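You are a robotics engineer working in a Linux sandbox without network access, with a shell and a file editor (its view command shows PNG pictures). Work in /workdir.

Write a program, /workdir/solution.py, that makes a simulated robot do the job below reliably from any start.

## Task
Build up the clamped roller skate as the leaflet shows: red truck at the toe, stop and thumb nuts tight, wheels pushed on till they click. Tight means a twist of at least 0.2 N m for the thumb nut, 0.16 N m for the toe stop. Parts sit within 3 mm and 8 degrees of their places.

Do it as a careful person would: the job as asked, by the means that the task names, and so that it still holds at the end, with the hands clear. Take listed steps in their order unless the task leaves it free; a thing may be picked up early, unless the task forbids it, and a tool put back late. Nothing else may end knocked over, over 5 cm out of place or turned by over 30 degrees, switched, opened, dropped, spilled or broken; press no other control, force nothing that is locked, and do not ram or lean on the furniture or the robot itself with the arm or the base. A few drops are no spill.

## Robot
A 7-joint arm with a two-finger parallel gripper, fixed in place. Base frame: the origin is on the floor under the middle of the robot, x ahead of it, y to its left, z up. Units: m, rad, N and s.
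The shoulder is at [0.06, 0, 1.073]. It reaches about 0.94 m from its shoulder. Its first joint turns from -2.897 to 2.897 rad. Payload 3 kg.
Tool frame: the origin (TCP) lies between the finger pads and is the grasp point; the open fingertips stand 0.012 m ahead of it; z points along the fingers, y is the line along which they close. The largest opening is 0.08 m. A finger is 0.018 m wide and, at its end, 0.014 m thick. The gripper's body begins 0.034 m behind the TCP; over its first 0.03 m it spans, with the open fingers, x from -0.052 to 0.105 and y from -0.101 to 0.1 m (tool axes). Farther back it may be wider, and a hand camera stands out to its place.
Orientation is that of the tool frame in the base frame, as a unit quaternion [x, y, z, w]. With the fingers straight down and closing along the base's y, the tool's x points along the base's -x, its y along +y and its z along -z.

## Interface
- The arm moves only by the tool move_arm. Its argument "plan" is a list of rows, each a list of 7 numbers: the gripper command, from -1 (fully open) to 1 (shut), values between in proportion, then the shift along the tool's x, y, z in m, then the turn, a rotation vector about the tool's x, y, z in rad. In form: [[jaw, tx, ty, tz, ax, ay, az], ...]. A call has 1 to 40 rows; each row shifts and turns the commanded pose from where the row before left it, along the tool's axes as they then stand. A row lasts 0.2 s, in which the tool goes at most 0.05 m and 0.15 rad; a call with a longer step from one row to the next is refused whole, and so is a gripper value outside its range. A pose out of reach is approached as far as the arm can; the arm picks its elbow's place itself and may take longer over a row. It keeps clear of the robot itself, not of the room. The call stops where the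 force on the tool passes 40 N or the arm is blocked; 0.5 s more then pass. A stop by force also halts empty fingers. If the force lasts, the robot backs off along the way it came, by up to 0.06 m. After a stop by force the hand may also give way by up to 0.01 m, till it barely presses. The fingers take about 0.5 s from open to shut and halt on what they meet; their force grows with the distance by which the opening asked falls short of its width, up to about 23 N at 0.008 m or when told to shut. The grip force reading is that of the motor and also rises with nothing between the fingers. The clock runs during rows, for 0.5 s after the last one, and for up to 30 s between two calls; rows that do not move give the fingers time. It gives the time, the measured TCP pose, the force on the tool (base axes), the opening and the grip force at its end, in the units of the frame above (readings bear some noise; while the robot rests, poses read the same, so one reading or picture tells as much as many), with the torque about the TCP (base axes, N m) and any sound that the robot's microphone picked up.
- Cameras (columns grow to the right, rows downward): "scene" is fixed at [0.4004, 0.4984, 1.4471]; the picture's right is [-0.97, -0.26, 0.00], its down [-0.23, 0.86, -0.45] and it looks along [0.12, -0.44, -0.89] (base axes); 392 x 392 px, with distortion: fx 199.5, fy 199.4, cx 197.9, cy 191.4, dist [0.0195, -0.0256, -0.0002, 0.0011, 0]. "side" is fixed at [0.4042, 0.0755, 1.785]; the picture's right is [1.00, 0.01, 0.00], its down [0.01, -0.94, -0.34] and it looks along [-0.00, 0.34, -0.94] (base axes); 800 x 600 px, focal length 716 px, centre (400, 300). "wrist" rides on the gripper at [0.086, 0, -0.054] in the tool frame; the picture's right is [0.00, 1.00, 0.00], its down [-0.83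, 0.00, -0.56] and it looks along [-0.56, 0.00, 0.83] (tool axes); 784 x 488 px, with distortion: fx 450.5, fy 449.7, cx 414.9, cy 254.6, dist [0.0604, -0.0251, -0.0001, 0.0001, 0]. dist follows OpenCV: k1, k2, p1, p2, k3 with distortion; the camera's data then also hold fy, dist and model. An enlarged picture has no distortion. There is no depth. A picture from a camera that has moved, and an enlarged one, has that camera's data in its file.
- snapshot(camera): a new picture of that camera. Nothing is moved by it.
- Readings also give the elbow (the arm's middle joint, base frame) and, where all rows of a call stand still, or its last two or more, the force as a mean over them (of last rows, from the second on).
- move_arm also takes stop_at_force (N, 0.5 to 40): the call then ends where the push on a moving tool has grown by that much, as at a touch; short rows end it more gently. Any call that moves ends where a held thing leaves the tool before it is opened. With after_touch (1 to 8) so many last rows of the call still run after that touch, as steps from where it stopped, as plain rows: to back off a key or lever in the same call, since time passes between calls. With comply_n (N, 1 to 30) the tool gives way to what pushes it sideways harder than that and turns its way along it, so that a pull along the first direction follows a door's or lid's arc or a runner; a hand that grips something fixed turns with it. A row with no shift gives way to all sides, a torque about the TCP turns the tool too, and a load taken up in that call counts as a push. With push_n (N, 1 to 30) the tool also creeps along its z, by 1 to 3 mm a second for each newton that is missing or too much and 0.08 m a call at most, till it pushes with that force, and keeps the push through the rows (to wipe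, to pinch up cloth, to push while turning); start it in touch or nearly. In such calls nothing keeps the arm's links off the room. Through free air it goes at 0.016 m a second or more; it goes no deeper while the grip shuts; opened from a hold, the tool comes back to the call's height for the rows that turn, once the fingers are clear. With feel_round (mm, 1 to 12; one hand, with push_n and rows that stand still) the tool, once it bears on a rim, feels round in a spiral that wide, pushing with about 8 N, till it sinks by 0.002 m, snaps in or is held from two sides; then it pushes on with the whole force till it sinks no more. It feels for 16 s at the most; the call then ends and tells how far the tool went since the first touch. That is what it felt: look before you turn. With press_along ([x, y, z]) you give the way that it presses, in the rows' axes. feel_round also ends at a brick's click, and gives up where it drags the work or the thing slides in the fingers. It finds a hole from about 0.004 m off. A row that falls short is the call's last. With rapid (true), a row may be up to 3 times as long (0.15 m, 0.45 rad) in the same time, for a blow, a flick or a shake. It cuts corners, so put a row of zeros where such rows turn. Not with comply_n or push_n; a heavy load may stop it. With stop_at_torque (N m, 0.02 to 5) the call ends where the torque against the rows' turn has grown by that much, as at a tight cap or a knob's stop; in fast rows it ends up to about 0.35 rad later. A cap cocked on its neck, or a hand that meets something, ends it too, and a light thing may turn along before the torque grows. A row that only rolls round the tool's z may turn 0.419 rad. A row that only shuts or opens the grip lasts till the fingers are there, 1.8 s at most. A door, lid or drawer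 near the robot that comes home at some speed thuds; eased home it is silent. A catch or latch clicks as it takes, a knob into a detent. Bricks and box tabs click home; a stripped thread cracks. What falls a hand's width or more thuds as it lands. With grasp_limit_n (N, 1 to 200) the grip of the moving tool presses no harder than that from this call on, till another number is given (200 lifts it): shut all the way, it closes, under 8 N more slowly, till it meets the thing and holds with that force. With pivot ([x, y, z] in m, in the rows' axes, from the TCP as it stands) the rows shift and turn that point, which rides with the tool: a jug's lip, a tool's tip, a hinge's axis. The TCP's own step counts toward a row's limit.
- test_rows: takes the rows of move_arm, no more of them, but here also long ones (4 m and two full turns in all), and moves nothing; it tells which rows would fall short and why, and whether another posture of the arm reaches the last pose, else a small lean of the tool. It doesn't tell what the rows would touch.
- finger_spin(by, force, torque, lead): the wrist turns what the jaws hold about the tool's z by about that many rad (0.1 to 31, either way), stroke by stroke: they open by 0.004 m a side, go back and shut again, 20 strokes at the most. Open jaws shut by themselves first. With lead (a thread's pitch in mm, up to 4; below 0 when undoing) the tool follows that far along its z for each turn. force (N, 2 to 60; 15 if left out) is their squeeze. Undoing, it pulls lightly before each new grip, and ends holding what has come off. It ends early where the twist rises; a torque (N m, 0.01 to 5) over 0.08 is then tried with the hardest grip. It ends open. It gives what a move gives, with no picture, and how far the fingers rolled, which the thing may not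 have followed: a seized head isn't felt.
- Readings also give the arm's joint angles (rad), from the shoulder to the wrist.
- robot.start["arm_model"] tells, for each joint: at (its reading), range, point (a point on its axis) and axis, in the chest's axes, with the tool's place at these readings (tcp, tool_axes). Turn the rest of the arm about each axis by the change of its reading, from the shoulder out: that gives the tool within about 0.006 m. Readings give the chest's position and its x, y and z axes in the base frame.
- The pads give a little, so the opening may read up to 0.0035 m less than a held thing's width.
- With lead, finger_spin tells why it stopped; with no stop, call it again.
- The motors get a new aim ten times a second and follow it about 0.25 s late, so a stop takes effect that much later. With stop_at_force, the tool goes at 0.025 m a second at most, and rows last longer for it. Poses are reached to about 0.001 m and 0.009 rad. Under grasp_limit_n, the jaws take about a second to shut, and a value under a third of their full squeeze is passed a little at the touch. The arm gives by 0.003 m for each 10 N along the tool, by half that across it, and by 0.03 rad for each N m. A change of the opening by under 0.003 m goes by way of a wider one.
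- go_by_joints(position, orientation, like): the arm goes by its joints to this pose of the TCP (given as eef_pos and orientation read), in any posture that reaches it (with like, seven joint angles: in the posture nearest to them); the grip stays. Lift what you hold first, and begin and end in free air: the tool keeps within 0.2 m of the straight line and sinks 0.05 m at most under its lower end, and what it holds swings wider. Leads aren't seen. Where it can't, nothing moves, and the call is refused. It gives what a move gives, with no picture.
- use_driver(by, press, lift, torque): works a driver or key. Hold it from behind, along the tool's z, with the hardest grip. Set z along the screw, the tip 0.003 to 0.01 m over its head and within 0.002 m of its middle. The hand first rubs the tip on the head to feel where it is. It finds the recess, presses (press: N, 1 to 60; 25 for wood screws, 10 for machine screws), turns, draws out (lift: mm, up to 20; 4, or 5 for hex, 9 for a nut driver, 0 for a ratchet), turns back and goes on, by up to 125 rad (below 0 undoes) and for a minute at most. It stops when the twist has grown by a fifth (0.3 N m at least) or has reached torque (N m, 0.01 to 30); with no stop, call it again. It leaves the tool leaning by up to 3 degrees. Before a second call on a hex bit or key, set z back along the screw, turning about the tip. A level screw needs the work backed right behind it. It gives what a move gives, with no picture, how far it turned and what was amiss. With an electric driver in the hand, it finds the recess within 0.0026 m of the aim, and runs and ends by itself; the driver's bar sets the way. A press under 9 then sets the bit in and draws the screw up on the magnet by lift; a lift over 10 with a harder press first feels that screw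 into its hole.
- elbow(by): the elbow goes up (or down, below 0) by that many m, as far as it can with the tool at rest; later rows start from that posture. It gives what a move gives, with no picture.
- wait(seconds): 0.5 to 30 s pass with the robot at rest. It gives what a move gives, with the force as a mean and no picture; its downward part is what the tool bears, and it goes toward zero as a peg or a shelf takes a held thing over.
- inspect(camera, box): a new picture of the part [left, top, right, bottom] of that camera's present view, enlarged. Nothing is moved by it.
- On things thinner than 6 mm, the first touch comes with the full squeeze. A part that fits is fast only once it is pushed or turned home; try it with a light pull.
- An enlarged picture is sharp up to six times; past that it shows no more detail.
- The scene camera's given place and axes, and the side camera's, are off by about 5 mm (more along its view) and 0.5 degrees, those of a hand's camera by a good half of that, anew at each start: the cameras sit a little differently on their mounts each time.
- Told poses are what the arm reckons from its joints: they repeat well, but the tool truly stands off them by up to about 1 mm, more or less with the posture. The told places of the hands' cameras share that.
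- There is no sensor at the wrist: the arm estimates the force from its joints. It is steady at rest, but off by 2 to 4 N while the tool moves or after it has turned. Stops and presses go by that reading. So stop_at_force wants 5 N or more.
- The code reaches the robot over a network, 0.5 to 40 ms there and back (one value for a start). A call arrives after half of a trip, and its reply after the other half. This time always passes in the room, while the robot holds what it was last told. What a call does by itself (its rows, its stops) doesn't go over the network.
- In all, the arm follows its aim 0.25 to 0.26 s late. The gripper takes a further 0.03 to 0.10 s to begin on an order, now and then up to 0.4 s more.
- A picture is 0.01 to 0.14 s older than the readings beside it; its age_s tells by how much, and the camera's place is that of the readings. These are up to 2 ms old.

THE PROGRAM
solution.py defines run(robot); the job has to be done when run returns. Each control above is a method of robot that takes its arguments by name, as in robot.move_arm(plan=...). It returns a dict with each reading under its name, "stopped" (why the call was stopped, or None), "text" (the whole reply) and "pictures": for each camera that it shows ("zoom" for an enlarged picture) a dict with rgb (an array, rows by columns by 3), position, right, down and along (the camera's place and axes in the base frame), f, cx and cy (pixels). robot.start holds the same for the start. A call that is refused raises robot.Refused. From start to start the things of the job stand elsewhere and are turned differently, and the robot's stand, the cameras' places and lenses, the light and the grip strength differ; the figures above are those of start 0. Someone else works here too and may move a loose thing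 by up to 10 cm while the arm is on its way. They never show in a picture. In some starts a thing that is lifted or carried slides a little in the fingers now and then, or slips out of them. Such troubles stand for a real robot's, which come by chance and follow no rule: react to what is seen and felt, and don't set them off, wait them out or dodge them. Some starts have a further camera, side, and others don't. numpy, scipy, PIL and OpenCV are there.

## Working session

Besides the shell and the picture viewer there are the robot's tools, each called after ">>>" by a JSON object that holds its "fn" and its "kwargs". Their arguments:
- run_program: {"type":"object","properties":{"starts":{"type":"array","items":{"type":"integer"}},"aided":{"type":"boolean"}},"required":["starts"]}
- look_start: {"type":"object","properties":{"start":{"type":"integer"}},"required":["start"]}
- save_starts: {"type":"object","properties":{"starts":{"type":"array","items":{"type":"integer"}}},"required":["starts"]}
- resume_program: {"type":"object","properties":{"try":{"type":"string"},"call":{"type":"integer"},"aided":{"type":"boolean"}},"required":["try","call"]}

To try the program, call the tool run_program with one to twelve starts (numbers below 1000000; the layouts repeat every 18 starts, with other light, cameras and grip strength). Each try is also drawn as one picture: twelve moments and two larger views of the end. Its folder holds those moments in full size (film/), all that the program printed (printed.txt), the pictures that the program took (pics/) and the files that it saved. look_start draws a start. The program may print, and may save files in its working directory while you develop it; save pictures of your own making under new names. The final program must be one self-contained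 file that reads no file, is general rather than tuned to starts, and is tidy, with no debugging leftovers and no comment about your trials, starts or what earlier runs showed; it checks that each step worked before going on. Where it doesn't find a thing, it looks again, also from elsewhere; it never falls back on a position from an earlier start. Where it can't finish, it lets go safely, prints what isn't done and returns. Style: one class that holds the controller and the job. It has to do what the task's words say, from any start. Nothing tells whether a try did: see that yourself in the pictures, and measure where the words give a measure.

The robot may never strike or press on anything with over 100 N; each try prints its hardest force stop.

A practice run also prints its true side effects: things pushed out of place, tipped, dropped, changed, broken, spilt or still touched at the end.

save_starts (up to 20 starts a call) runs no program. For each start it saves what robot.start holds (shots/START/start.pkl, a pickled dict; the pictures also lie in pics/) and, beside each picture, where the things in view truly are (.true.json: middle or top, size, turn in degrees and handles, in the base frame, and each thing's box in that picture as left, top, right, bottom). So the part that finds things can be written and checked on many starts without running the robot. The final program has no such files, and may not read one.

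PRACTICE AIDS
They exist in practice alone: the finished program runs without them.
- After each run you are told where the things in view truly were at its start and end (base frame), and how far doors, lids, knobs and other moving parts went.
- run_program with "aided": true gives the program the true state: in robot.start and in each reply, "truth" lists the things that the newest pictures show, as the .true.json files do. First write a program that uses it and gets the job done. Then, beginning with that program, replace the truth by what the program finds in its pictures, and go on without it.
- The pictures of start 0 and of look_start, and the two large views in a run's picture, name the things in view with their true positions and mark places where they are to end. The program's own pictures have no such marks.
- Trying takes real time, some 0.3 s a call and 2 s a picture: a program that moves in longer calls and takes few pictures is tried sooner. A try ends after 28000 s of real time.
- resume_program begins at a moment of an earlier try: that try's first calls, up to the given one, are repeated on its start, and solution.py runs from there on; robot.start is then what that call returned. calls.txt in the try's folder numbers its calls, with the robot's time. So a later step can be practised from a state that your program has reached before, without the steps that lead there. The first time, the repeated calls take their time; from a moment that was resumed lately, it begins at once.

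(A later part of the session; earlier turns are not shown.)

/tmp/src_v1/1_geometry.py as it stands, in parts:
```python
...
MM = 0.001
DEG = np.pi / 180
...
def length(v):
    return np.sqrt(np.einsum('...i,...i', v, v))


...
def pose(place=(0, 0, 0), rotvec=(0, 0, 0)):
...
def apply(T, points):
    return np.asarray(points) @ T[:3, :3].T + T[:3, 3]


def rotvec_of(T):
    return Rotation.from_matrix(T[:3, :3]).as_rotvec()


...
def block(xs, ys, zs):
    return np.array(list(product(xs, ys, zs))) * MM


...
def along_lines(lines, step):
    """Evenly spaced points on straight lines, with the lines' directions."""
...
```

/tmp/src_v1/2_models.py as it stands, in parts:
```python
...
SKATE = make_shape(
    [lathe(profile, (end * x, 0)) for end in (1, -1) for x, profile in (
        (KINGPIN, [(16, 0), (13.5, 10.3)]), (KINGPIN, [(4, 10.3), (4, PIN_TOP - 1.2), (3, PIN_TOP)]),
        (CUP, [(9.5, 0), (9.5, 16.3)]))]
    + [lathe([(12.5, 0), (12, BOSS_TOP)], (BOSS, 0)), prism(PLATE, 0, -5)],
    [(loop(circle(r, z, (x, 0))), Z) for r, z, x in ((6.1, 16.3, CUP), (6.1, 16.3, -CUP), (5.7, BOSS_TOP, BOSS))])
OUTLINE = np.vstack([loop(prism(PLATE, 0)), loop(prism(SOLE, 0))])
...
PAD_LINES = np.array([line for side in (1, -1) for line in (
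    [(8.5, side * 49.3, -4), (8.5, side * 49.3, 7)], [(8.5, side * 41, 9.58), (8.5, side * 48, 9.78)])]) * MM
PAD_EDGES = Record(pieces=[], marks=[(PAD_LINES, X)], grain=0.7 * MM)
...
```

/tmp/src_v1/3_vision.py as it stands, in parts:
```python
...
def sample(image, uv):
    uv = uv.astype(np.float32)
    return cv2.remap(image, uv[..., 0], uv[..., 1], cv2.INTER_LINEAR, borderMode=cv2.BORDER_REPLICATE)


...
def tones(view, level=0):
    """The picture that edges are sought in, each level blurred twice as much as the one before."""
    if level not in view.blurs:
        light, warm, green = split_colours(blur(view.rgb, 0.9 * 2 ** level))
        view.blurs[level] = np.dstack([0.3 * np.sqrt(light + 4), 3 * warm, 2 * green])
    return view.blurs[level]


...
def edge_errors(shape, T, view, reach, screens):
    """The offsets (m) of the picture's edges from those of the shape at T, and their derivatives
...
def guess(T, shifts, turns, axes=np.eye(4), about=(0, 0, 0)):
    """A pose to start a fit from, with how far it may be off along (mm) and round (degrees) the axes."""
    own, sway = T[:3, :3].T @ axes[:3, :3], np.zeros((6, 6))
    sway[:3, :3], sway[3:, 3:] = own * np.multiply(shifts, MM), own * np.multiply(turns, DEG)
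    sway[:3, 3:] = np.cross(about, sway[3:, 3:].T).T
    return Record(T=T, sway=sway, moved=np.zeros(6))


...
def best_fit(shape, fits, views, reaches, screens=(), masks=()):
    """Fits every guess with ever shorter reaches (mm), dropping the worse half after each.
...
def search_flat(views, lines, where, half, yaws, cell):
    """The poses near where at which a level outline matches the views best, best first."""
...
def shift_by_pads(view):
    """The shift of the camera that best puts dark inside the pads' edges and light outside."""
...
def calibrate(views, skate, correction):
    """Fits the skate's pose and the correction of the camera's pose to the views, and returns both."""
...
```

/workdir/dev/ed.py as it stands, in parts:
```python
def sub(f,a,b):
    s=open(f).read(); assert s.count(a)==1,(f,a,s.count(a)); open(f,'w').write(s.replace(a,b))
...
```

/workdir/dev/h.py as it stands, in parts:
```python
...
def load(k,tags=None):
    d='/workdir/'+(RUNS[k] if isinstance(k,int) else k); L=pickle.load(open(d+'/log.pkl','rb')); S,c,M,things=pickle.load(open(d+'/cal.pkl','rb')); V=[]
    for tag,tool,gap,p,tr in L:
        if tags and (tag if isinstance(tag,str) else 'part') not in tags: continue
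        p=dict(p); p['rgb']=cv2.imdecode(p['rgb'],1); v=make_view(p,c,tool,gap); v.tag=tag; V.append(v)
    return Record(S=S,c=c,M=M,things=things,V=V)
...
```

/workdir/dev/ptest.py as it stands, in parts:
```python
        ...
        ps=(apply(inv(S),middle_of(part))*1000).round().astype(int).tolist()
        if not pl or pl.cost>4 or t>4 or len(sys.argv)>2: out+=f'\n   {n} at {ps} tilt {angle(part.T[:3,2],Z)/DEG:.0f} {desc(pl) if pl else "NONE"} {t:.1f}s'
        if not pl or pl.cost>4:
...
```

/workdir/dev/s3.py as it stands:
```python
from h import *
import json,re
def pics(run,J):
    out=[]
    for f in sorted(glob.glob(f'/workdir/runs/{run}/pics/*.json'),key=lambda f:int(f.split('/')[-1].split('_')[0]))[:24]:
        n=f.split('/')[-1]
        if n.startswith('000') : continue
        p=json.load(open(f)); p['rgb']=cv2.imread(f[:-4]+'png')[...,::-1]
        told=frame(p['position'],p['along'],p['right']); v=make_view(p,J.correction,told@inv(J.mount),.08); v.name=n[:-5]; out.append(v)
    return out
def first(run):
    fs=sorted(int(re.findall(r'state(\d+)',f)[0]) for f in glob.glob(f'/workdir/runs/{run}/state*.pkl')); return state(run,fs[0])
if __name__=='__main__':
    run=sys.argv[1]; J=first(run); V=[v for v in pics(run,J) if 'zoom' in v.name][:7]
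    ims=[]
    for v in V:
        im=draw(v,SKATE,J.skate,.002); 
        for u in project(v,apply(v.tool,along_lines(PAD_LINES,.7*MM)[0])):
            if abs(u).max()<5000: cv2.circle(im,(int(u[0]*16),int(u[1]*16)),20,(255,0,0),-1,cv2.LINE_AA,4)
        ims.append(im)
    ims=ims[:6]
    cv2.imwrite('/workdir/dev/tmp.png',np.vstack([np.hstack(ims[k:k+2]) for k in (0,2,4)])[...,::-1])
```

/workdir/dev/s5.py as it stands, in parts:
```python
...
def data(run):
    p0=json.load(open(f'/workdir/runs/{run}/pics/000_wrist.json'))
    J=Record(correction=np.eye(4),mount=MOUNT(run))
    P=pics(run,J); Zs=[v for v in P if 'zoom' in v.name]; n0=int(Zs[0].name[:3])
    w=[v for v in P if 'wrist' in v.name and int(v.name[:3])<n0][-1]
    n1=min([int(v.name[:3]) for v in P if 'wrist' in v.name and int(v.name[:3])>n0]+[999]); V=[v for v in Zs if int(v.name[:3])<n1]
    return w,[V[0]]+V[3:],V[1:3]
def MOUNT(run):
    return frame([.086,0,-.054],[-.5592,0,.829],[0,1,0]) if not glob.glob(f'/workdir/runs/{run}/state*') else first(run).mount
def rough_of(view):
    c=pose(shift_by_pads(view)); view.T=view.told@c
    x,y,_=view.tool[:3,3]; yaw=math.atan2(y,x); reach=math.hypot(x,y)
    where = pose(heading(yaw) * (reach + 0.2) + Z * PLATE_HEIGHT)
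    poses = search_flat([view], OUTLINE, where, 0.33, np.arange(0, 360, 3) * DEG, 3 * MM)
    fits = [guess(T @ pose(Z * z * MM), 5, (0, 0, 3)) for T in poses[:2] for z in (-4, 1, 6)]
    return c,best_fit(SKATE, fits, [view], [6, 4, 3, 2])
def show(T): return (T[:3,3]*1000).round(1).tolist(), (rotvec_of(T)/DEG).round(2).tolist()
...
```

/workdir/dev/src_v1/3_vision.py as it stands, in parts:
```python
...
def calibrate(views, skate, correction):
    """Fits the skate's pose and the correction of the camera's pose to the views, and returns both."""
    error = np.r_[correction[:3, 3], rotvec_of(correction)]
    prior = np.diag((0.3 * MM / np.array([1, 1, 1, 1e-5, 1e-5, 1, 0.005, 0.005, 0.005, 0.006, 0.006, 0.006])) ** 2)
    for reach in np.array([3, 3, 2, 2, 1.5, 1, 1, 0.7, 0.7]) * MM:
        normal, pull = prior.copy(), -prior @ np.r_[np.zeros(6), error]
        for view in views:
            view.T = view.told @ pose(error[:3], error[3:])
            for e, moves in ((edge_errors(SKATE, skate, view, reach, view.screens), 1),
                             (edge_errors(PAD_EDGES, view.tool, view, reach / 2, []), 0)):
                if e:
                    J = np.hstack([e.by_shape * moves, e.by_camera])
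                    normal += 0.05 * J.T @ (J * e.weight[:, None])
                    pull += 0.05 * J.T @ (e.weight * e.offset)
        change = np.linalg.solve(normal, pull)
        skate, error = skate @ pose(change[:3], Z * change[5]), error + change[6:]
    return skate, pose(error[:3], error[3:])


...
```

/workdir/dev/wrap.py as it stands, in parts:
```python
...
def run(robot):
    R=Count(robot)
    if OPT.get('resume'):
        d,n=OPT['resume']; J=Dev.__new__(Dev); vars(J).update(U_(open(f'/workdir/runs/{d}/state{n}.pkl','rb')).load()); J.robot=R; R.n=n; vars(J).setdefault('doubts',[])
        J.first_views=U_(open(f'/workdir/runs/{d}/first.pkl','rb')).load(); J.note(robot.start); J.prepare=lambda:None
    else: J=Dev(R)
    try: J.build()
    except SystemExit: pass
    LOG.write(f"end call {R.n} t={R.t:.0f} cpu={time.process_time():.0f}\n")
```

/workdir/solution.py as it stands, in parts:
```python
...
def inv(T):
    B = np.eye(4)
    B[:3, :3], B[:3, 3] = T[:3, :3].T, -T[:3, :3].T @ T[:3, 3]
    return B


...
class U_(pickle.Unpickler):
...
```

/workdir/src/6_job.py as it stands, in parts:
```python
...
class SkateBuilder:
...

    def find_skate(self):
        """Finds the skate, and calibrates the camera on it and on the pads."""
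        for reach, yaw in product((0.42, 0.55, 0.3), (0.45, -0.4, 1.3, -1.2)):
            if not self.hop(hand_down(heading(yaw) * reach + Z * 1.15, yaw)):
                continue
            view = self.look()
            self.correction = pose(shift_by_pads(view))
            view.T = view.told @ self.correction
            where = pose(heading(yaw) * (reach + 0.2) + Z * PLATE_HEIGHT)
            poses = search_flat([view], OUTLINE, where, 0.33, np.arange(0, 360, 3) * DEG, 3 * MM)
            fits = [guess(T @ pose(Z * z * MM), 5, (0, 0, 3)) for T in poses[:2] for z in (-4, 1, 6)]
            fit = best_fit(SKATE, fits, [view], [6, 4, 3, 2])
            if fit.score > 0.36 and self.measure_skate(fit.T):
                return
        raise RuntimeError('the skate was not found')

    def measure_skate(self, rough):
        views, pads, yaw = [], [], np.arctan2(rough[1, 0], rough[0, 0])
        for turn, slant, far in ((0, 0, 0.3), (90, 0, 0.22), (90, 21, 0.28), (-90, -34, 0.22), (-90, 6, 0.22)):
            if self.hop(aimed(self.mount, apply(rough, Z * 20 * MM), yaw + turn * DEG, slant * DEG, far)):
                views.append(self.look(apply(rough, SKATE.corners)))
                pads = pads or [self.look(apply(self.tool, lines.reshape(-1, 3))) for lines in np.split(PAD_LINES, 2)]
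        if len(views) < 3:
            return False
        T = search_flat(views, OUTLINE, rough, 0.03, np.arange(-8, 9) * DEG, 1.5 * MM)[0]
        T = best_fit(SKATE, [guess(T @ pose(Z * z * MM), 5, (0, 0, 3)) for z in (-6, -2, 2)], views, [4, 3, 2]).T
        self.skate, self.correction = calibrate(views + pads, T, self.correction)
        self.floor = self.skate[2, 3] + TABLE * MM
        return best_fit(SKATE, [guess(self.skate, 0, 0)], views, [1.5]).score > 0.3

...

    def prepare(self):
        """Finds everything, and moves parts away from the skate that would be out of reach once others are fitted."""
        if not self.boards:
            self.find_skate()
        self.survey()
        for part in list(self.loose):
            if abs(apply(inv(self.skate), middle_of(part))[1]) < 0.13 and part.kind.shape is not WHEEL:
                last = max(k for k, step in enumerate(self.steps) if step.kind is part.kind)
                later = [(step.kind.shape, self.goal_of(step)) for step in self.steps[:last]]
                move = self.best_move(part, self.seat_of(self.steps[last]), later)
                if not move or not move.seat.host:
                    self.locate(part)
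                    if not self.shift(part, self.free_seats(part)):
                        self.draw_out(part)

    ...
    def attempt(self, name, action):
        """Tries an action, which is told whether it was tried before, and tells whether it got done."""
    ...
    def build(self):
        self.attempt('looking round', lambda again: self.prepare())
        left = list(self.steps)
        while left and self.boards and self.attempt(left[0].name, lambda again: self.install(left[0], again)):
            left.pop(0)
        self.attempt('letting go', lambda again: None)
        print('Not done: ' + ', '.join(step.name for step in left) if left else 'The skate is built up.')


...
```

```bash
cd /workdir; cat > dev/s6.py <<'E'
from s5 import *
for run in ['033_start9014','032_start9006','033_start9015']:
    J=first(run); print(run,'mount',show(J.mount))
    for v in U_(open(f'/workdir/runs/{run}/first.pkl','rb')).load(): print('   first',show(inv(J.mount)@inv(v.tool)@v.told))
    for f in sorted(glob.glob(f'/workdir/runs/{run}/0*.pkl'))[:5]:
        r=rec(run+'/'+f.split('/')[-1][:3])
        for v in r.V: print('  ',f.split('/')[-1],show(inv(J.mount)@inv(v.tool)@v.told))
E
python3 dev/s6.py; diff <(sed -n '/def find_skate/,/def fitted/p' runs/033_start9014/solution.py) <(sed -n '/def find_skate/,/def fitted/p' src/6_job.py)
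```

```text
033_start9014 mount ([86.5, 0.5, -54.0], [-26.81, -26.85, 87.07])
   first ([-0.6, -0.0, -0.0], [0.01, -0.0, 0.05])
   first ([-0.4, 0.3, -0.1], [0.04, 0.03, 0.02])
   first ([-0.5, -0.1, -0.2], [0.05, 0.03, 0.01])
   first ([-0.1, 0.6, -0.0], [0.07, -0.07, -0.1])
   first ([-0.3, 0.3, 0.3], [0.08, 0.09, -0.01])
   first ([-0.7, 0.2, -0.1], [0.05, 0.01, -0.01])
   first ([-0.9, 0.1, 0.1], [0.05, 0.02, -0.0])
   001_locate.pkl ([-0.4, -0.2, -0.2], [0.01, 0.07, 0.06])
   001_locate.pkl ([-0.1, 0.5, 0.2], [-0.0, -0.01, -0.13])
   002_check.pkl ([-0.1, 0.4, 0.1], [0.05, -0.03, -0.09])
   002_check.pkl ([-1.1, 0.2, -0.1], [-0.01, 0.08, 0.03])
   003_locate.pkl ([-1.0, 0.5, 0.4], [0.05, 0.07, 0.01])
   003_locate.pkl ([-0.3, 0.1, -0.2], [0.02, -0.02, -0.07])
   004_check.pkl ([-0.3, 0.4, -0.3], [0.03, -0.02, -0.09])
   004_check.pkl ([-0.5, 0.5, 0.1], [0.08, 0.05, 0.06])
   005_locate.pkl ([-0.7, -0.4, -0.0], [0.03, 0.07, 0.02])
   005_locate.pkl ([0.0, 0.1, -0.2], [-0.01, 0.03, -0.02])
032_start9006 mount ([85.9, 0.5, -53.9], [-26.9, -26.89, 87.02])
   first ([-0.3, 0.1, -0.3], [0.06, 0.05, 0.01])
   first ([-0.3, -0.0, -0.1], [0.06, 0.04, -0.03])
   first ([-0.0, 0.3, -0.3], [0.12, -0.0, 0.01])
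   first ([-0.9, 0.1, 0.1], [0.16, -0.07, -0.05])
   first ([-1.0, 0.0, -0.1], [0.04, -0.03, -0.11])
   first ([-0.4, -0.4, -0.5], [0.13, 0.07, 0.06])
   first ([-0.1, -0.5, -0.5], [0.08, 0.15, -0.04])
   001_locate.pkl ([-0.4, -0.6, -0.6], [0.17, 0.16, 0.03])
   001_locate.pkl ([-0.6, 0.2, -0.4], [0.16, 0.01, -0.04])
   002_pregrasp.pkl ([-0.4, 0.0, 0.1], [0.13, 0.02, 0.04])
   003_check.pkl ([-0.3, 0.3, -0.2], [0.14, -0.12, -0.03])
   003_check.pkl ([-0.5, -0.7, -0.6], [0.14, 0.09, 0.03])
   004_locate.pkl ([-0.2, -0.4, -0.7], [0.14, 0.03, -0.03])
   004_locate.pkl ([-0.3, 0.1, 0.2], [-0.0, -0.04, -0.11])
   005_pregrasp.pkl ([-0.6, -0.6, -0.2], [0.13, 0.09, 0.01])
033_start9015 mount ([86.6, -0.5, -54.1], [-26.81, -26.88, 87.0])
   first ([0.1, -0.1, 0.1], [0.04, 0.02, -0.04])
   first ([0.6, 0.1, 0.1], [0.01, -0.09, 0.01])
   first ([0.4, -0.0, -0.1], [0.05, 0.0, 0.07])
   first ([0.9, 0.1, -0.0], [0.06, -0.01, -0.02])
   first ([1.3, 0.1, 0.2], [0.02, -0.1, 0.06])
   first ([-0.0, 0.5, 0.6], [-0.01, 0.09, 0.01])
   first ([0.3, 0.6, 0.4], [0.03, -0.02, 0.14])
   001_locate.pkl ([-0.2, 0.3, 0.0], [0.08, 0.12, 0.05])
   001_locate.pkl ([0.6, -0.2, -0.1], [0.04, -0.01, 0.08])
   002_pregrasp.pkl ([0.1, 0.2, 0.2], [0.04, 0.04, 0.08])
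   003_locate.pkl ([-0.1, 0.2, 0.6], [0.01, 0.09, 0.02])
   003_locate.pkl ([0.5, -0.1, -0.2], [0.07, 0.14, 0.06])
   004_pregrasp.pkl ([0.3, 0.2, -0.2], [0.03, -0.04, 0.04])
   005_inhand.pkl ([0.4, 0.1, -0.1], [0.11, 0.09, 0.09])
```

```bash
cd /workdir; cat > dev/s7.py <<'E'
from s5 import *
import os
def MOUNT(run):
    return first(run).mount if glob.glob(f'/workdir/runs/{run}/state*') else first('033_start9013').mount
import s5; s5.MOUNT=MOUNT
def cal(views, skate, correction, reaches):
    error = np.r_[correction[:3, 3], rotvec_of(correction)]
    prior = np.diag((0.3 * MM / np.array([1, 1, 1, 1e-5, 1e-5, 1, 0.005, 0.005, 0.005, 0.006, 0.006, 0.006])) ** 2)
    for reach in np.array(reaches) * MM:
        normal, pull = prior.copy(), -prior @ np.r_[np.zeros(6), error]
        for view in views:
            view.T = view.told @ pose(error[:3], error[3:])
            for e, moves in ((edge_errors(SKATE, skate, view, reach, view.screens), 1),
                             (edge_errors(PAD_EDGES, view.tool, view, min(reach / 2,1.5*MM), []), 0)):
                if e:
                    J = np.hstack([e.by_shape * moves, e.by_camera])
                    normal += 0.05 * J.T @ (J * e.weight[:, None])
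                    pull += 0.05 * J.T @ (e.weight * e.offset)
        change = np.linalg.solve(normal, pull)
        skate, error = skate @ pose(change[:3], Z * change[5]), error + change[6:]
    return skate, pose(error[:3], error[3:])
def score(views,S,c):
    for v in views: v.T=v.told@c
    return best_fit(SKATE,[guess(S,0,0)],views,[1.5]).score
runs=[d.split('/')[-1] for d in sorted(glob.glob('/workdir/runs/03[0-3]*')+glob.glob('/workdir/runs/02[348]*'))]
part=int(sys.argv[1]); rng=np.random.default_rng(part)
for run in runs[part::2][::2]+['033_start9014','032_start9006'][part:part+1]:
    try: w,views,pads=data(run)
    except Exception as e: print(run,'skip',e); continue
    E=pose(rng.normal(0,1.5*MM,3),rng.normal(0,.3*DEG,3))
    for v in [w]+views+pads: v.told=v.told@E; 
    D=pose(rng.normal(0,.4*MM,3))
    for v in pads: v.tool=v.tool@D
    c,fit=rough_of(w)
    for v in views+pads: v.T=v.told@c
    T = search_flat(views, OUTLINE, fit.T, 0.03, np.arange(-8, 9) * DEG, 1.5 * MM)[0]
    f = best_fit(SKATE, [guess(T @ pose(Z * z * MM), 5, (0, 0, 3)) for z in (-6, -2, 2)], views, [4, 3, 2])
    t=time.time(); old=score(views,*calibrate(views+pads,f.T,c)); t=time.time()-t
    longer=score(views,*cal(views+pads,f.T,c,[6,5,4,3,3,2,2,1.5,1.5,1,1,.7,.7]))
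    p=apply(inv(views[0].told@c),views[0].tool[:3,3]); H=[]
    for a,b in ((1,0),(-1,0),(0,1),(0,-1),(1,1),(1,-1),(-1,1),(-1,-1)):
        c1=c@pose(p,np.array([a,b,0])*.55*DEG)@pose(-p)
        S,c2=cal(views+pads,f.T,c1,[4,3,3,2,2,1.5,1,1,.7,.7]); H.append((score(views,S,c2),c2))
    b=max(H,key=lambda h:h[0])
    print(run,len(views),f'rough {fit.score:.2f} f {f.score:.2f} old {old:.2f} longer {longer:.2f} multi',' '.join(f'{h[0]:.2f}' for h in H),show(b[1])[1],f'{t:.1f}s',flush=True)
E
(timeout 560 python3 dev/s7.py 0 > dev/o0.txt 2>&1 &) ; timeout 560 python3 dev/s7.py 1 > dev/o1.txt 2>&1; sleep 10; cat dev/o0.txt dev/o1.txt
```

```text
023_start5405 5 rough 0.72 f 0.34 old 0.66 longer 0.67 multi 0.67 0.67 0.67 0.43 0.67 0.42 0.67 0.43 [0.3, 0.4, 0.06] 1.0s
023_start5409 5 rough 0.63 f 0.37 old 0.67 longer 0.67 multi 0.67 0.67 0.67 0.67 0.67 0.67 0.67 0.67 [0.65, 0.2, 0.15] 1.1s
024_start5414 5 rough 0.69 f 0.38 old 0.59 longer 0.59 multi 0.59 0.59 0.59 0.59 0.57 0.59 0.59 0.59 [-0.12, 0.0, -0.32] 1.1s
028_start7200 5 rough 0.77 f 0.52 old 0.70 longer 0.70 multi 0.70 0.70 0.70 0.70 0.70 0.70 0.70 0.70 [0.14, -0.06, 0.06] 1.1s
028_start7204 5 rough 0.65 f 0.54 old 0.69 longer 0.69 multi 0.69 0.69 0.69 0.69 0.69 0.69 0.69 0.69 [-0.2, 0.17, -0.38] 0.9s
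030_start7205 5 rough 0.68 f 0.31 old 0.61 longer 0.61 multi 0.61 0.61 0.61 0.61 0.61 0.61 0.61 0.61 [-0.36, -0.22, -0.08] 0.8s
030_start7209 5 rough 0.64 f 0.47 old 0.62 longer 0.62 multi 0.62 0.62 0.62 0.62 0.62 0.62 0.62 0.62 [-0.27, 0.43, -0.08] 1.1s
030_start7215 5 rough 0.67 f 0.31 old 0.49 longer 0.67 multi 0.67 0.47 0.40 0.67 0.31 0.67 0.30 0.67 [-0.55, -0.45, -0.15] 0.5s
031_start9007 5 rough 0.57 f 0.34 old 0.60 longer 0.60 multi 0.60 0.60 0.59 0.60 0.59 0.60 0.59 0.60 [0.35, 0.06, -0.33] 0.5s
032_start9004 5 rough 0.57 f 0.24 old 0.23 longer 0.28 multi 0.25 0.23 0.23 0.24 0.21 0.25 0.22 0.24 [0.68, -0.06, -0.13] 0.9s
032_start9009 5 rough 0.59 f 0.47 old 0.62 longer 0.62 multi 0.62 0.62 0.62 0.62 0.62 0.62 0.62 0.62 [0.11, -0.08, -0.26] 0.9s
033_start10802 5 rough 0.75 f 0.62 old 0.70 longer 0.70 multi 0.70 0.70 0.70 0.70 0.70 0.70 0.70 0.70 [0.23, 0.15, -0.15] 1.0s
033_start9014 5 rough 0.70 f 0.26 old 0.27 longer 0.54 multi 0.49 0.24 0.37 0.26 0.53 0.32 0.33 0.23 [0.69, -0.26, -0.11] 0.6s
033_start9014 5 rough 0.70 f 0.32 old 0.59 longer 0.63 multi 0.63 0.42 0.63 0.58 0.63 0.63 0.45 0.31 [0.25, -0.3, -0.23] 0.5s
023_start5406 5 rough 0.63 f 0.28 old 0.65 longer 0.65 multi 0.65 0.64 0.65 0.65 0.65 0.65 0.42 0.64 [0.62, -0.28, -0.01] 1.1s
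023_start5411 5 rough 0.73 f 0.38 old 0.68 longer 0.68 multi 0.68 0.68 0.68 0.68 0.68 0.68 0.68 0.68 [0.21, 0.03, 0.25] 0.8s
024_start5415 5 rough 0.61 f 0.38 old 0.58 longer 0.58 multi 0.58 0.58 0.44 0.58 0.42 0.58 0.44 0.58 [0.0, -0.65, -0.16] 1.0s
028_start7201 5 rough 0.63 f 0.46 old 0.70 longer 0.70 multi 0.70 0.70 0.70 0.70 0.70 0.70 0.70 0.70 [-0.47, 0.26, 0.03] 0.9s
028_start7212 5 rough 0.61 f 0.30 old 0.65 longer 0.65 multi 0.65 0.65 0.65 0.65 0.65 0.65 0.65 0.65 [0.1, 0.67, 0.02] 0.8s
030_start7206 5 rough 0.66 f 0.30 old 0.39 longer 0.62 multi 0.46 0.34 0.42 0.44 0.43 0.44 0.33 0.33 [0.03, -0.01, -0.14] 0.5s
030_start7210 5 rough 0.68 f 0.54 old 0.71 longer 0.71 multi 0.71 0.71 0.71 0.71 0.71 0.71 0.71 0.71 [0.1, 0.27, 0.2] 1.1s
030_start7217 5 rough 0.72 f 0.34 old 0.65 longer 0.65 multi 0.65 0.65 0.65 0.65 0.65 0.65 0.65 0.65 [-0.23, -0.24, 0.0] 1.0s
031_start9012 5 rough 0.60 f 0.39 old 0.68 longer 0.68 multi 0.68 0.68 0.68 0.68 0.68 0.68 0.68 0.68 [-0.38, 0.05, 0.6] 0.7s
032_start9005 5 rough 0.68 f 0.43 old 0.62 longer 0.62 multi 0.62 0.62 0.62 0.62 0.62 0.62 0.62 0.62 [-0.08, -0.45, 0.24] 0.5s
032_start9017 5 rough 0.71 f 0.46 old 0.61 longer 0.61 multi 0.61 0.61 0.61 0.61 0.61 0.61 0.61 0.61 [0.23, -0.34, 0.25] 1.2s
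033_start9010 5 rough 0.62 f 0.49 old 0.63 longer 0.63 multi 0.63 0.63 0.63 0.63 0.63 0.63 0.63 0.63 [-0.08, -0.07, -0.19] 1.0s
033_start9015 5 rough 0.70 f 0.54 old 0.68 longer 0.68 multi 0.68 0.68 0.68 0.68 0.68 0.68 0.68 0.68 [-0.02, 0.24, -0.31] 0.9s
032_start9006 5 rough 0.66 f 0.30 old 0.66 longer 0.66 multi 0.66 0.66 0.66 0.66 0.66 0.66 0.66 0.66 [-0.32, 0.01, 0.28] 0.8s
```

```bash
cd /workdir; python3 - <<'E'
s=open('dev/s7.py').read()
i=s.index("runs=[")
s=s[:i]+'''
runs=['032_start9004','033_start9014','030_start7206','030_start7215','032_start9006','024_start5415','028_start7204','033_start10801','023_start5405','030_start7205']
part=int(sys.argv[1]); rng=np.random.default_rng(part+5)
for run in runs*2:
    w,views,pads=data(run)
    E=pose(rng.normal(0,1.5*MM,3),rng.normal(0,.4*DEG,3))
    for v in [w]+views+pads: v.told=v.told@E; 
    D=pose(rng.normal(0,.4*MM,3))
    for v in pads: v.tool=v.tool@D
    c,fit=rough_of(w)
    for v in views+pads: v.T=v.told@c
    T = search_flat(views, OUTLINE, fit.T, 0.03, np.arange(-8, 9) * DEG, 1.5 * MM)[0]
    f = best_fit(SKATE, [guess(T @ pose(Z * z * MM), 5, (0, 0, 3)) for z in (-6, -2, 2)], views, [4, 3, 2])
    old=score(views,*calibrate(views+pads,f.T,c))
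    L=[]
    for R in ([6,5,4,3,3,2,2,1.5,1.5,1,1,.7,.7],np.geomspace(8,.7,18),np.geomspace(12,.7,24)):
        L.append(score(views,*cal(views+pads,f.T,c,R)))
    p=apply(inv(views[0].told@c),views[0].tool[:3,3]); H=[]
    for a,b in ((1,1),(1,-1),(-1,1),(-1,-1)):
        c1=c@pose(p,np.array([a,b,0])*.5*DEG)@pose(-p)
        S,c2=cal(views+pads,f.T,c1,np.geomspace(8,.7,18)); H.append((score(views,S,c2),c2))
    b=max(H,key=lambda h:h[0])
    print(run,f'f {f.score:.2f} old {old:.2f} longer',' '.join(f'{h:.2f}' for h in L),'multi',' '.join(f'{h[0]:.2f}' for h in H),show(c)[0],show(b[1]),flush=True)
'''
open('dev/s8.py','w').write(s)
E
(timeout 560 python3 dev/s8.py 0 > dev/o0.txt 2>&1 &) ; timeout 560 python3 dev/s8.py 1 > dev/o1.txt 2>&1; sleep 10; cat dev/o0.txt dev/o1.txt
```

```text
032_start9004 f 0.31 old 0.62 longer 0.62 0.62 0.62 multi 0.62 0.62 0.62 0.62 [-1.8, 0.6, 5.0] ([-1.0, 0.7, 4.9], [0.44, -0.37, 0.13])
033_start9014 f 0.33 old 0.37 longer 0.64 0.64 0.64 multi 0.64 0.64 0.64 0.64 [-3.0, -1.2, 1.0] ([-1.3, -0.2, 1.9], [0.81, -0.66, -0.31])
030_start7206 f 0.45 old 0.62 longer 0.62 0.62 0.62 multi 0.62 0.62 0.62 0.62 [0.6, -1.2, 1.0] ([0.0, -0.3, 0.4], [0.32, -0.02, 0.06])
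030_start7215 f 0.34 old 0.67 longer 0.67 0.67 0.67 multi 0.67 0.67 0.67 0.67 [-3.0, -0.0, 7.0] ([-3.5, 0.3, 6.8], [0.37, -0.08, 0.04])
032_start9006 f 0.18 old 0.18 longer 0.34 0.65 0.65 multi 0.38 0.65 0.65 0.65 [-1.2, 3.0, -2.0] ([0.2, 5.1, -2.8], [0.51, -0.9, -0.59])
024_start5415 f 0.53 old 0.58 longer 0.58 0.58 0.58 multi 0.58 0.58 0.58 0.58 [-2.4, -1.8, 2.0] ([-1.6, -1.7, 1.9], [0.03, -0.25, -0.18])
028_start7204 f 0.36 old 0.43 longer 0.69 0.69 0.69 multi 0.59 0.69 0.69 0.69 [0.6, 3.6, 6.0] ([2.2, 4.0, 5.6], [0.02, -1.05, -0.4])
033_start10801 f 0.47 old 0.61 longer 0.62 0.62 0.62 multi 0.62 0.62 0.62 0.62 [6.0, -5.4, 7.0] ([5.8, -4.8, 7.5], [0.37, -0.0, -0.17])
023_start5405 f 0.21 old 0.33 longer 0.48 0.67 0.67 multi 0.67 0.67 0.67 0.67 [-3.6, -1.2, 1.0] ([-3.5, 0.8, -0.3], [0.83, 0.74, 0.6])
030_start7205 f 0.37 old 0.61 longer 0.61 0.61 0.61 multi 0.61 0.61 0.61 0.61 [3.0, -0.6, 4.0] ([2.7, 0.6, 3.3], [0.59, -0.03, 0.31])
032_start9004 f 0.22 old 0.25 longer 0.35 0.61 0.61 multi 0.61 0.61 0.61 0.59 [-1.2, -4.8, 6.0] ([-1.4, -3.6, 5.2], [1.04, 0.68, 0.33])
033_start9014 f 0.28 old 0.38 longer 0.64 0.64 0.64 multi 0.64 0.64 0.64 0.64 [-0.6, 2.4, 4.0] ([2.2, 1.4, 0.8], [0.39, 0.06, -0.24])
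030_start7206 f 0.51 old 0.62 longer 0.62 0.62 0.62 multi 0.62 0.62 0.62 0.62 [-3.0, -2.4, 1.0] ([-3.4, -1.6, 0.8], [0.18, -0.07, 0.07])
030_start7215 f 0.34 old 0.67 longer 0.67 0.67 0.67 multi 0.67 0.67 0.67 0.67 [-4.2, 0.6, 6.0] ([-5.2, -0.2, 6.0], [-0.82, 0.35, -0.02])
032_start9006 f 0.23 old 0.36 longer 0.41 0.66 0.66 multi 0.43 0.66 0.64 0.66 [-2.4, 1.2, -1.0] ([-1.4, 2.5, -1.6], [0.08, -0.73, -0.44])
024_start5415 f 0.31 old 0.58 longer 0.58 0.58 0.58 multi 0.58 0.58 0.58 0.58 [-5.4, -1.8, -1.0] ([-4.3, -2.4, -1.1], [-0.3, 0.05, 0.15])
028_start7204 f 0.67 old 0.69 longer 0.69 0.69 0.69 multi 0.69 0.69 0.69 0.69 [3.0, 5.4, 5.0] ([2.3, 4.9, 4.7], [-0.19, 0.2, -0.45])
033_start10801 f 0.30 old 0.36 longer 0.39 0.61 0.61 multi 0.61 0.61 0.39 0.36 [3.6, -4.8, 12.0] ([6.4, -5.2, 8.1], [0.54, 0.14, 0.13])
023_start5405 f 0.26 old 0.50 longer 0.67 0.67 0.67 multi 0.67 0.67 0.67 0.67 [-4.2, -0.0, 3.0] ([-4.2, 1.1, 2.8], [0.31, 0.54, 0.37])
030_start7205 f 0.31 old 0.46 longer 0.61 0.61 0.61 multi 0.61 0.61 0.61 0.61 [3.6, -1.8, 1.0] ([2.8, -0.2, -0.4], [0.99, 0.34, 0.16])
032_start9004 f 0.28 old 0.62 longer 0.62 0.62 0.62 multi 0.62 0.62 0.62 0.62 [-4.2, -4.8, 9.0] ([-3.6, -3.9, 8.3], [0.65, -0.41, -0.22])
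033_start9014 f 0.28 old 0.64 longer 0.64 0.64 0.64 multi 0.64 0.64 0.64 0.64 [-0.6, -1.2, 1.0] ([0.5, -0.2, 1.6], [0.74, -0.19, -0.08])
030_start7206 f 0.35 old 0.36 longer 0.62 0.62 0.62 multi 0.62 0.62 0.62 0.62 [-0.0, -4.8, 1.0] ([-0.8, -3.3, 0.6], [0.83, -0.12, -0.18])
030_start7215 f 0.29 old 0.67 longer 0.67 0.67 0.67 multi 0.67 0.67 0.67 0.67 [-1.8, -2.4, 6.0] ([-2.6, -2.8, 5.9], [-0.24, -0.18, -0.26])
032_start9006 f 0.32 old 0.46 longer 0.65 0.65 0.65 multi 0.65 0.65 0.65 0.65 [-0.6, 2.4, -2.0] ([-0.7, 4.1, -3.4], [0.06, -0.2, -0.91])
024_start5415 f 0.37 old 0.58 longer 0.58 0.58 0.58 multi 0.58 0.58 0.58 0.58 [-4.2, -1.2, -2.0] ([-4.0, -1.4, -2.1], [-0.1, 0.18, -0.06])
028_start7204 f 0.66 old 0.69 longer 0.69 0.69 0.69 multi 0.69 0.69 0.69 0.69 [4.2, 4.8, 9.0] ([4.4, 5.0, 8.3], [-0.0, 0.04, -0.17])
033_start10801 f 0.29 old 0.61 longer 0.61 0.61 0.61 multi 0.62 0.61 0.61 0.61 [3.0, -3.0, 5.0] ([3.3, -1.3, 5.7], [1.12, -0.14, -0.07])
023_start5405 f 0.28 old 0.43 longer 0.67 0.67 0.67 multi 0.67 0.67 0.67 0.67 [-2.4, -1.2, 2.0] ([-2.6, -0.3, 2.4], [0.15, 0.66, 0.28])
030_start7205 f 0.41 old 0.61 longer 0.61 0.61 0.61 multi 0.61 0.61 0.61 0.61 [2.4, -1.8, 3.0] ([1.8, -0.5, 2.7], [0.58, 0.04, 0.07])
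032_start9004 f 0.23 old 0.35 longer 0.61 0.61 0.61 multi 0.61 0.61 0.61 0.61 [-3.0, -1.8, 5.0] ([-2.8, -2.6, 6.3], [0.09, 0.41, 0.66])
033_start9014 f 0.36 old 0.63 longer 0.63 0.63 0.63 multi 0.63 0.63 0.63 0.63 [-2.4, -1.2, -1.0] ([0.3, -0.5, -0.4], [0.54, -0.64, 0.32])
030_start7206 f 0.22 old 0.24 longer 0.35 0.62 0.62 multi 0.37 0.62 0.32 0.62 [3.6, -3.0, 2.0] ([2.8, -0.7, 0.3], [1.33, -0.41, -0.49])
030_start7215 f 0.40 old 0.67 longer 0.67 0.67 0.67 multi 0.67 0.67 0.67 0.67 [-1.2, -1.2, 8.0] ([-2.1, -1.2, 7.5], [-0.27, 0.01, -0.29])
032_start9006 f 0.26 old 0.39 longer 0.58 0.66 0.66 multi 0.66 0.66 0.66 0.66 [0.6, 1.8, -1.0] ([1.4, 2.6, -1.5], [-0.04, -0.57, -0.39])
024_start5415 f 0.29 old 0.57 longer 0.57 0.57 0.57 multi 0.57 0.57 0.57 0.57 [-1.2, -3.0, -2.0] ([-0.5, -3.9, -1.2], [-0.44, -0.44, -0.25])
028_start7204 f 0.53 old 0.69 longer 0.69 0.69 0.69 multi 0.69 0.69 0.69 0.69 [4.2, 2.4, 9.0] ([3.6, 3.4, 7.9], [0.26, 0.13, -0.7])
033_start10801 f 0.25 old 0.29 longer 0.61 0.61 0.61 multi 0.61 0.61 0.61 0.61 [6.6, -5.4, 6.0] ([6.8, -4.0, 5.8], [0.5, 0.58, 0.5])
023_start5405 f 0.24 old 0.50 longer 0.67 0.67 0.67 multi 0.67 0.67 0.67 0.67 [-3.6, -0.0, -1.0] ([-3.5, 0.7, -0.3], [0.28, 0.57, 0.3])
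030_start7205 f 0.38 old 0.61 longer 0.61 0.61 0.61 multi 0.61 0.61 0.61 0.61 [1.2, 0.6, 1.0] ([0.6, 1.3, 0.7], [0.11, -0.13, -0.14])
```

```bash
cd /workdir; cat dev/ed.py; cp -r src dev/src_v1b; cd dev; cat > e70.py <<'E'
from ed import *
sub(V,"    for reach in np.array([3, 3, 2, 2, 1.5, 1, 1, 0.7, 0.7]) * MM:\n        normal, pull = prior.copy()","    for reach in np.geomspace(12, 0.7, 24) * MM:\n        normal, pull = prior.copy()")
sub(V,"edge_errors(PAD_EDGES, view.tool, view, reach / 2, [])","edge_errors(PAD_EDGES, view.tool, view, min(reach / 2, 1.5 * MM), [])")
sub(J,'''    def find_skate(self):
        """Finds the skate, and calibrates the camera on it and on the pads."""''','''    def find_skate(self, least):
        """Finds the skate, and calibrates the camera on it and on the pads, till the fit scores at least that."""''')
sub(J,"if fit.score > 0.36 and self.measure_skate(fit.T):","if fit.score > 0.36 and self.measure_skate(fit.T) > least:")
sub(J,'''    def measure_skate(self, rough):
''','''    def measure_skate(self, rough):
        """Measures the skate and the camera from several sides, and gives the score of the fit."""
''')
sub(J,"        if len(views) < 3:\n            return False\n","        if len(views) < 3:\n            return 0\n")
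sub(J,"views, [1.5]).score > 0.3","views, [1.5]).score")
sub(J,"    def prepare(self):","    def prepare(self, again):")
sub(J,"            self.find_skate()","            self.find_skate(0.35 if again else 0.5)")
sub(J,"self.attempt('looking round', lambda again: self.prepare())","self.attempt('looking round', self.prepare)")
E
python3 e70.py; sed -i 's/J.prepare=lambda:None/J.prepare=lambda again:None/' wrap.py; cd ..; cat > dev/s9.py <<'E'
from s5 import *
import s5
def MOUNT(run): return first(run).mount if glob.glob(f'/workdir/runs/{run}/state*') else first('033_start9013').mount
s5.MOUNT=MOUNT
runs=[d.split('/')[-1] for d in sorted(glob.glob('/workdir/runs/03[0-3]*')+glob.glob('/workdir/runs/02[348]*'))]
part=int(sys.argv[1]); rng=np.random.default_rng(part)
for run in runs[part::2]:
    w,views,pads=data(run); told=w.told; c0=shift_by_pads(w); out=[]
    for k in range(6):
        E=pose(-c0+rng.normal(0,1,3)*[2.5,2.5,4]*np.array(MM),rng.normal(0,.35*DEG,3)); w.told=told@inv(E)
        c=shift_by_pads(w); p=w.tool[:3,3]
        out.append(length(apply(inv(w.told@pose(c)),p)-apply(inv(told@pose(c0)),p))*1000)
    print(run,(c0*1000).round(1),np.round(out,1),flush=True)
E
(timeout 560 python3 dev/s9.py 0 > dev/o0.txt 2>&1 &) ; timeout 560 python3 dev/s9.py 1 > dev/o1.txt 2>&1; sleep 5; cat dev/o0.txt dev/o1.txt
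```

```text
def sub(f,a,b):
    s=open(f).read(); assert s.count(a)==1,(f,a,s.count(a)); open(f,'w').write(s.replace(a,b))
def swap(f,a,b,new):
    s=open(f).read(); i=s.index(a); j=s.index(b,i) if b else len(s); open(f,'w').write(s[:i]+new+s[j:])
G,M,V,A,P,J=('/workdir/src/'+x+'.py' for x in ('1_geometry','2_models','3_vision','4_arm','5_plan','6_job'))
023_start5405 [-3.6 -1.2  1. ] [0.8 0.5 0.2 0.6 0.3 0.6]
023_start5407 [-2.4 -2.4 -4. ] [0.6 0.3 0.4 0.9 0.5 0.4]
023_start5409 [-0.  -2.4  2. ] [1.1 0.4 0.5 1.  0.8 0.9]
024_start5410 [ 0.6  3.6 -4. ] [0.5 1.  0.3 0.8 0.9 0.6]
024_start5414 [-2.4  3.6 -4. ] [0.7 0.6 0.4 1.  0.8 0.7]
024_start5416 [-3.   0.6 -5. ] [0.7 1.  0.4 0.2 0.4 0.1]
028_start7200 [ 1.8  1.2 -3. ] [0.9 0.6 0.4 0.7 0.3 0.7]
028_start7202 [ 3.  -2.4  5. ] [0.6 0.5 0.6 0.6 0.4 0.5]
028_start7204 [1.8 2.4 8. ] [0.4 0.3 0.8 0.4 0.4 0.7]
028_start7213 [-5.4  3.   2. ] [0.6 0.5 0.4 0.5 0.7 0.8]
030_start7205 [1.8 1.2 2. ] [0.5 0.7 0.6 0.3 0.4 0.4]
030_start7207 [-0. -3.  0.] [0.8 0.3 1.  0.7 0.2 0.6]
030_start7209 [-1.8 -0.6  2. ] [1.  1.3 0.2 0.6 0.2 0.5]
030_start7211 [-1.8  1.8  3. ] [0.8 0.6 0.2 0.5 0.3 0.3]
030_start7215 [-3.6 -0.6  7. ] [0.7 0.6 0.2 0.5 0.7 3.9]
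031_start9000 [ 3.6 -1.8  1. ] [0.8 0.6 1.  0.6 0.6 0.6]
031_start9007 [-2.4 -1.2  2. ] [0.8 0.8 0.7 0.7 0.6 0.5]
032_start9001 [4.2 0.6 3. ] [0.8 0.5 0.8 0.5 4.8 0.1]
032_start9004 [-2.4 -1.8  5. ] [0.5 0.8 4.6 4.8 5.  0.3]
032_start9006 [-2.4  2.4 -2. ] [0.6 0.7 0.4 0.7 0.7 0.6]
032_start9009 [-2.4 -3.  -2. ] [0.6 0.4 0.4 0.8 0.5 0.1]
033_start10800 [-0.  -2.4  3. ] [0.7 0.5 0.5 1.  0.8 0.7]
033_start10802 [ 0.6  2.4 -4. ] [0.7 0.6 0.4 0.4 0.6 0.3]
033_start9011 [-0.   0.6  0. ] [0.6 0.5 0.7 0.2 0.3 0.5]
033_start9014 [ 0.6 -0.  -1. ] [0.3 0.4 5.  0.4 0.9 0.5]
023_start5406 [-0.6  1.2 -2. ] [0.4 0.5 0.5 0.3 0.4 0.3]
023_start5408 [-1.8 -0.6 -2. ] [0.3 0.4 0.4 0.6 0.4 0.5]
023_start5411 [-1.8  1.8  1. ] [4.7 0.3 0.7 0.5 0.5 0.3]
024_start5412 [-3. -0.  0.] [0.4 0.4 0.6 0.7 0.4 0.6]
024_start5415 [-3.  -1.2 -1. ] [0.5 0.6 0.6 0.2 0.4 0.7]
024_start5417 [ 0.6 -1.2 -1. ] [0.4 0.5 0.5 0.3 0.9 1.2]
028_start7201 [-0.6  3.   2. ] [0.8 0.3 0.6 0.6 0.6 0.7]
028_start7203 [-1.2 -1.2 -1. ] [0.6 0.8 0.4 0.3 0.3 0.7]
028_start7212 [-3. -0.  2.] [0.3 0.4 0.2 0.9 0.9 0.6]
028_start9016 [ 1.8 -0.   3. ] [0.3 0.6 0.6 0.4 0.5 0.3]
030_start7206 [-0.6 -2.4 -1. ] [1.  1.3 0.8 0.2 0.6 0.7]
030_start7208 [-2.4 -2.4  4. ] [0.8 0.8 0.1 0.3 0.4 0.8]
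030_start7210 [ 1.8 -2.4  2. ] [0.3 1.5 4.7 0.2 0.6 0.6]
030_start7214 [-3.6 -0.   1. ] [5.  4.9 0.4 0.7 5.  0.1]
030_start7217 [ 0.6 -1.2 -1. ] [0.7 0.4 0.3 0.5 0.6 0.3]
031_start9003 [-1.2 -2.4  2. ] [0.6 0.3 0.5 0.6 0.5 0.3]
031_start9012 [-0.6  2.4 -3. ] [0.7 1.  0.6 0.5 0.7 0.3]
032_start9002 [ 2.4 -0.   3. ] [4.5 4.6 5.  4.9 4.4 5.2]
032_start9005 [-0.  -1.2 -4. ] [0.5 0.2 0.8 0.5 0.4 0.6]
032_start9008 [-1.8 -0.6  3. ] [0.8 0.2 0.2 0.2 0.2 0.6]
032_start9017 [ 1.2  2.4 -4. ] [0.4 0.3 0.5 0.4 0.3 0.4]
033_start10801 [ 5.4 -3.6  6. ] [0.5 0.5 0.3 0.4 0.4 0.4]
033_start9010 [-1.2 -1.2  0. ] [0.4 0.4 1.  0.3 0.7 0.3]
033_start9013 [ 1.2 -0.   2. ] [0.8 0.6 0.3 0.5 0.6 3.4]
033_start9015 [-0. -0. -1.] [0.6 0.8 0.2 0.6 0.3 0.7]
```

```bash
cd /workdir; cat > dev/s10.py <<'E'
from s5 import *
import s5
def MOUNT(run): return first(run).mount if glob.glob(f'/workdir/runs/{run}/state*') else first('033_start9013').mount
s5.MOUNT=MOUNT
def sbp(view):
    points, runs = along_lines(PAD_LINES, 1.5 * MM)
    outward = np.where(abs(runs[:, 2:]) > 0.5, np.sign(points[:, 1:2]) * Y, Z) * 0.4 * MM
    shifts = block(np.arange(-9, 9, 0.6), np.arange(-9, 9, 0.6), np.arange(-14, 14.5))
    light = tones(view)[..., 0].copy(); s=[]
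    for side in (1, -1):
        c = apply(inv(view.told) @ view.tool, points + side * outward) - shifts[:, None]
        s.append(sample(light, c[..., :2] / c[..., 2:] * view.focal + view.middle))
    o,i=s; out=[]
    for sc in (np.sqrt((o-i).clip(0)),np.sqrt((o/i-1).clip(0)),np.sqrt((o-i).clip(0))/i,np.sqrt((1-i/o).clip(0))):
        out.append(shifts[np.argmax(sc.sum(1))])
    return out
runs=[d.split('/')[-1] for d in sorted(glob.glob('/workdir/runs/03[0-3]*')+glob.glob('/workdir/runs/02[348]*'))]
part=int(sys.argv[1]); rng=np.random.default_rng(part); A=[]
for run in runs[part::2]:
    w,views,pads=data(run); told=w.told; c0=sbp(w)[2]; out=[]
    for k in range(10):
        E=pose(-c0+rng.normal(0,1,3)*[2.5,2.5,4]*np.array(MM),rng.normal(0,.35*DEG,3)); w.told=told@inv(E); p=w.tool[:3,3]
        out.append([length(apply(inv(w.told@pose(c)),p)-apply(inv(told@pose(c0)),p))*1000 for c in sbp(w)])
    A.append(out)
    if np.max(out)>2: print(run,(c0*1000).round(1),(np.array(out)>2).sum(0),flush=True)
A=np.vstack(A); print(len(A),(A>2).sum(0),np.median(A,0))
E
(timeout 560 python3 dev/s10.py 0 > dev/o0.txt 2>&1 &) ; timeout 560 python3 dev/s10.py 1 > dev/o1.txt 2>&1; sleep 8; cat dev/o0.txt dev/o1.txt
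```

```text
023_start5407 [-2.4 -3.  -4. ] [0 0 1 0]
024_start5414 [-2.4  3.6 -4. ] [2 0 0 0]
030_start7205 [1.8 1.2 2. ] [1 0 0 0]
030_start7215 [-3.6 -1.2  7. ] [1 0 0 0]
031_start9007 [-2.4 -1.2  2. ] [0 0 2 0]
032_start9004 [-2.4 -1.8  4. ] [2 0 0 0]
033_start9014 [ 0.6 -0.6 -1. ] [4 1 0 2]
250 [10  1  3  2] [0.555 0.545 0.555 0.545]
028_start7201 [-0.6  3.   2. ] [0 0 1 0]
030_start7214 [-3.6 -0.   1. ] [3 0 0 0]
032_start9005 [-0.  -1.2 -4. ] [2 0 0 0]
033_start10801 [ 5.4 -3.6  6. ] [1 0 0 0]
250 [6 0 1 0] [0.534 0.503 0.504 0.508]
```

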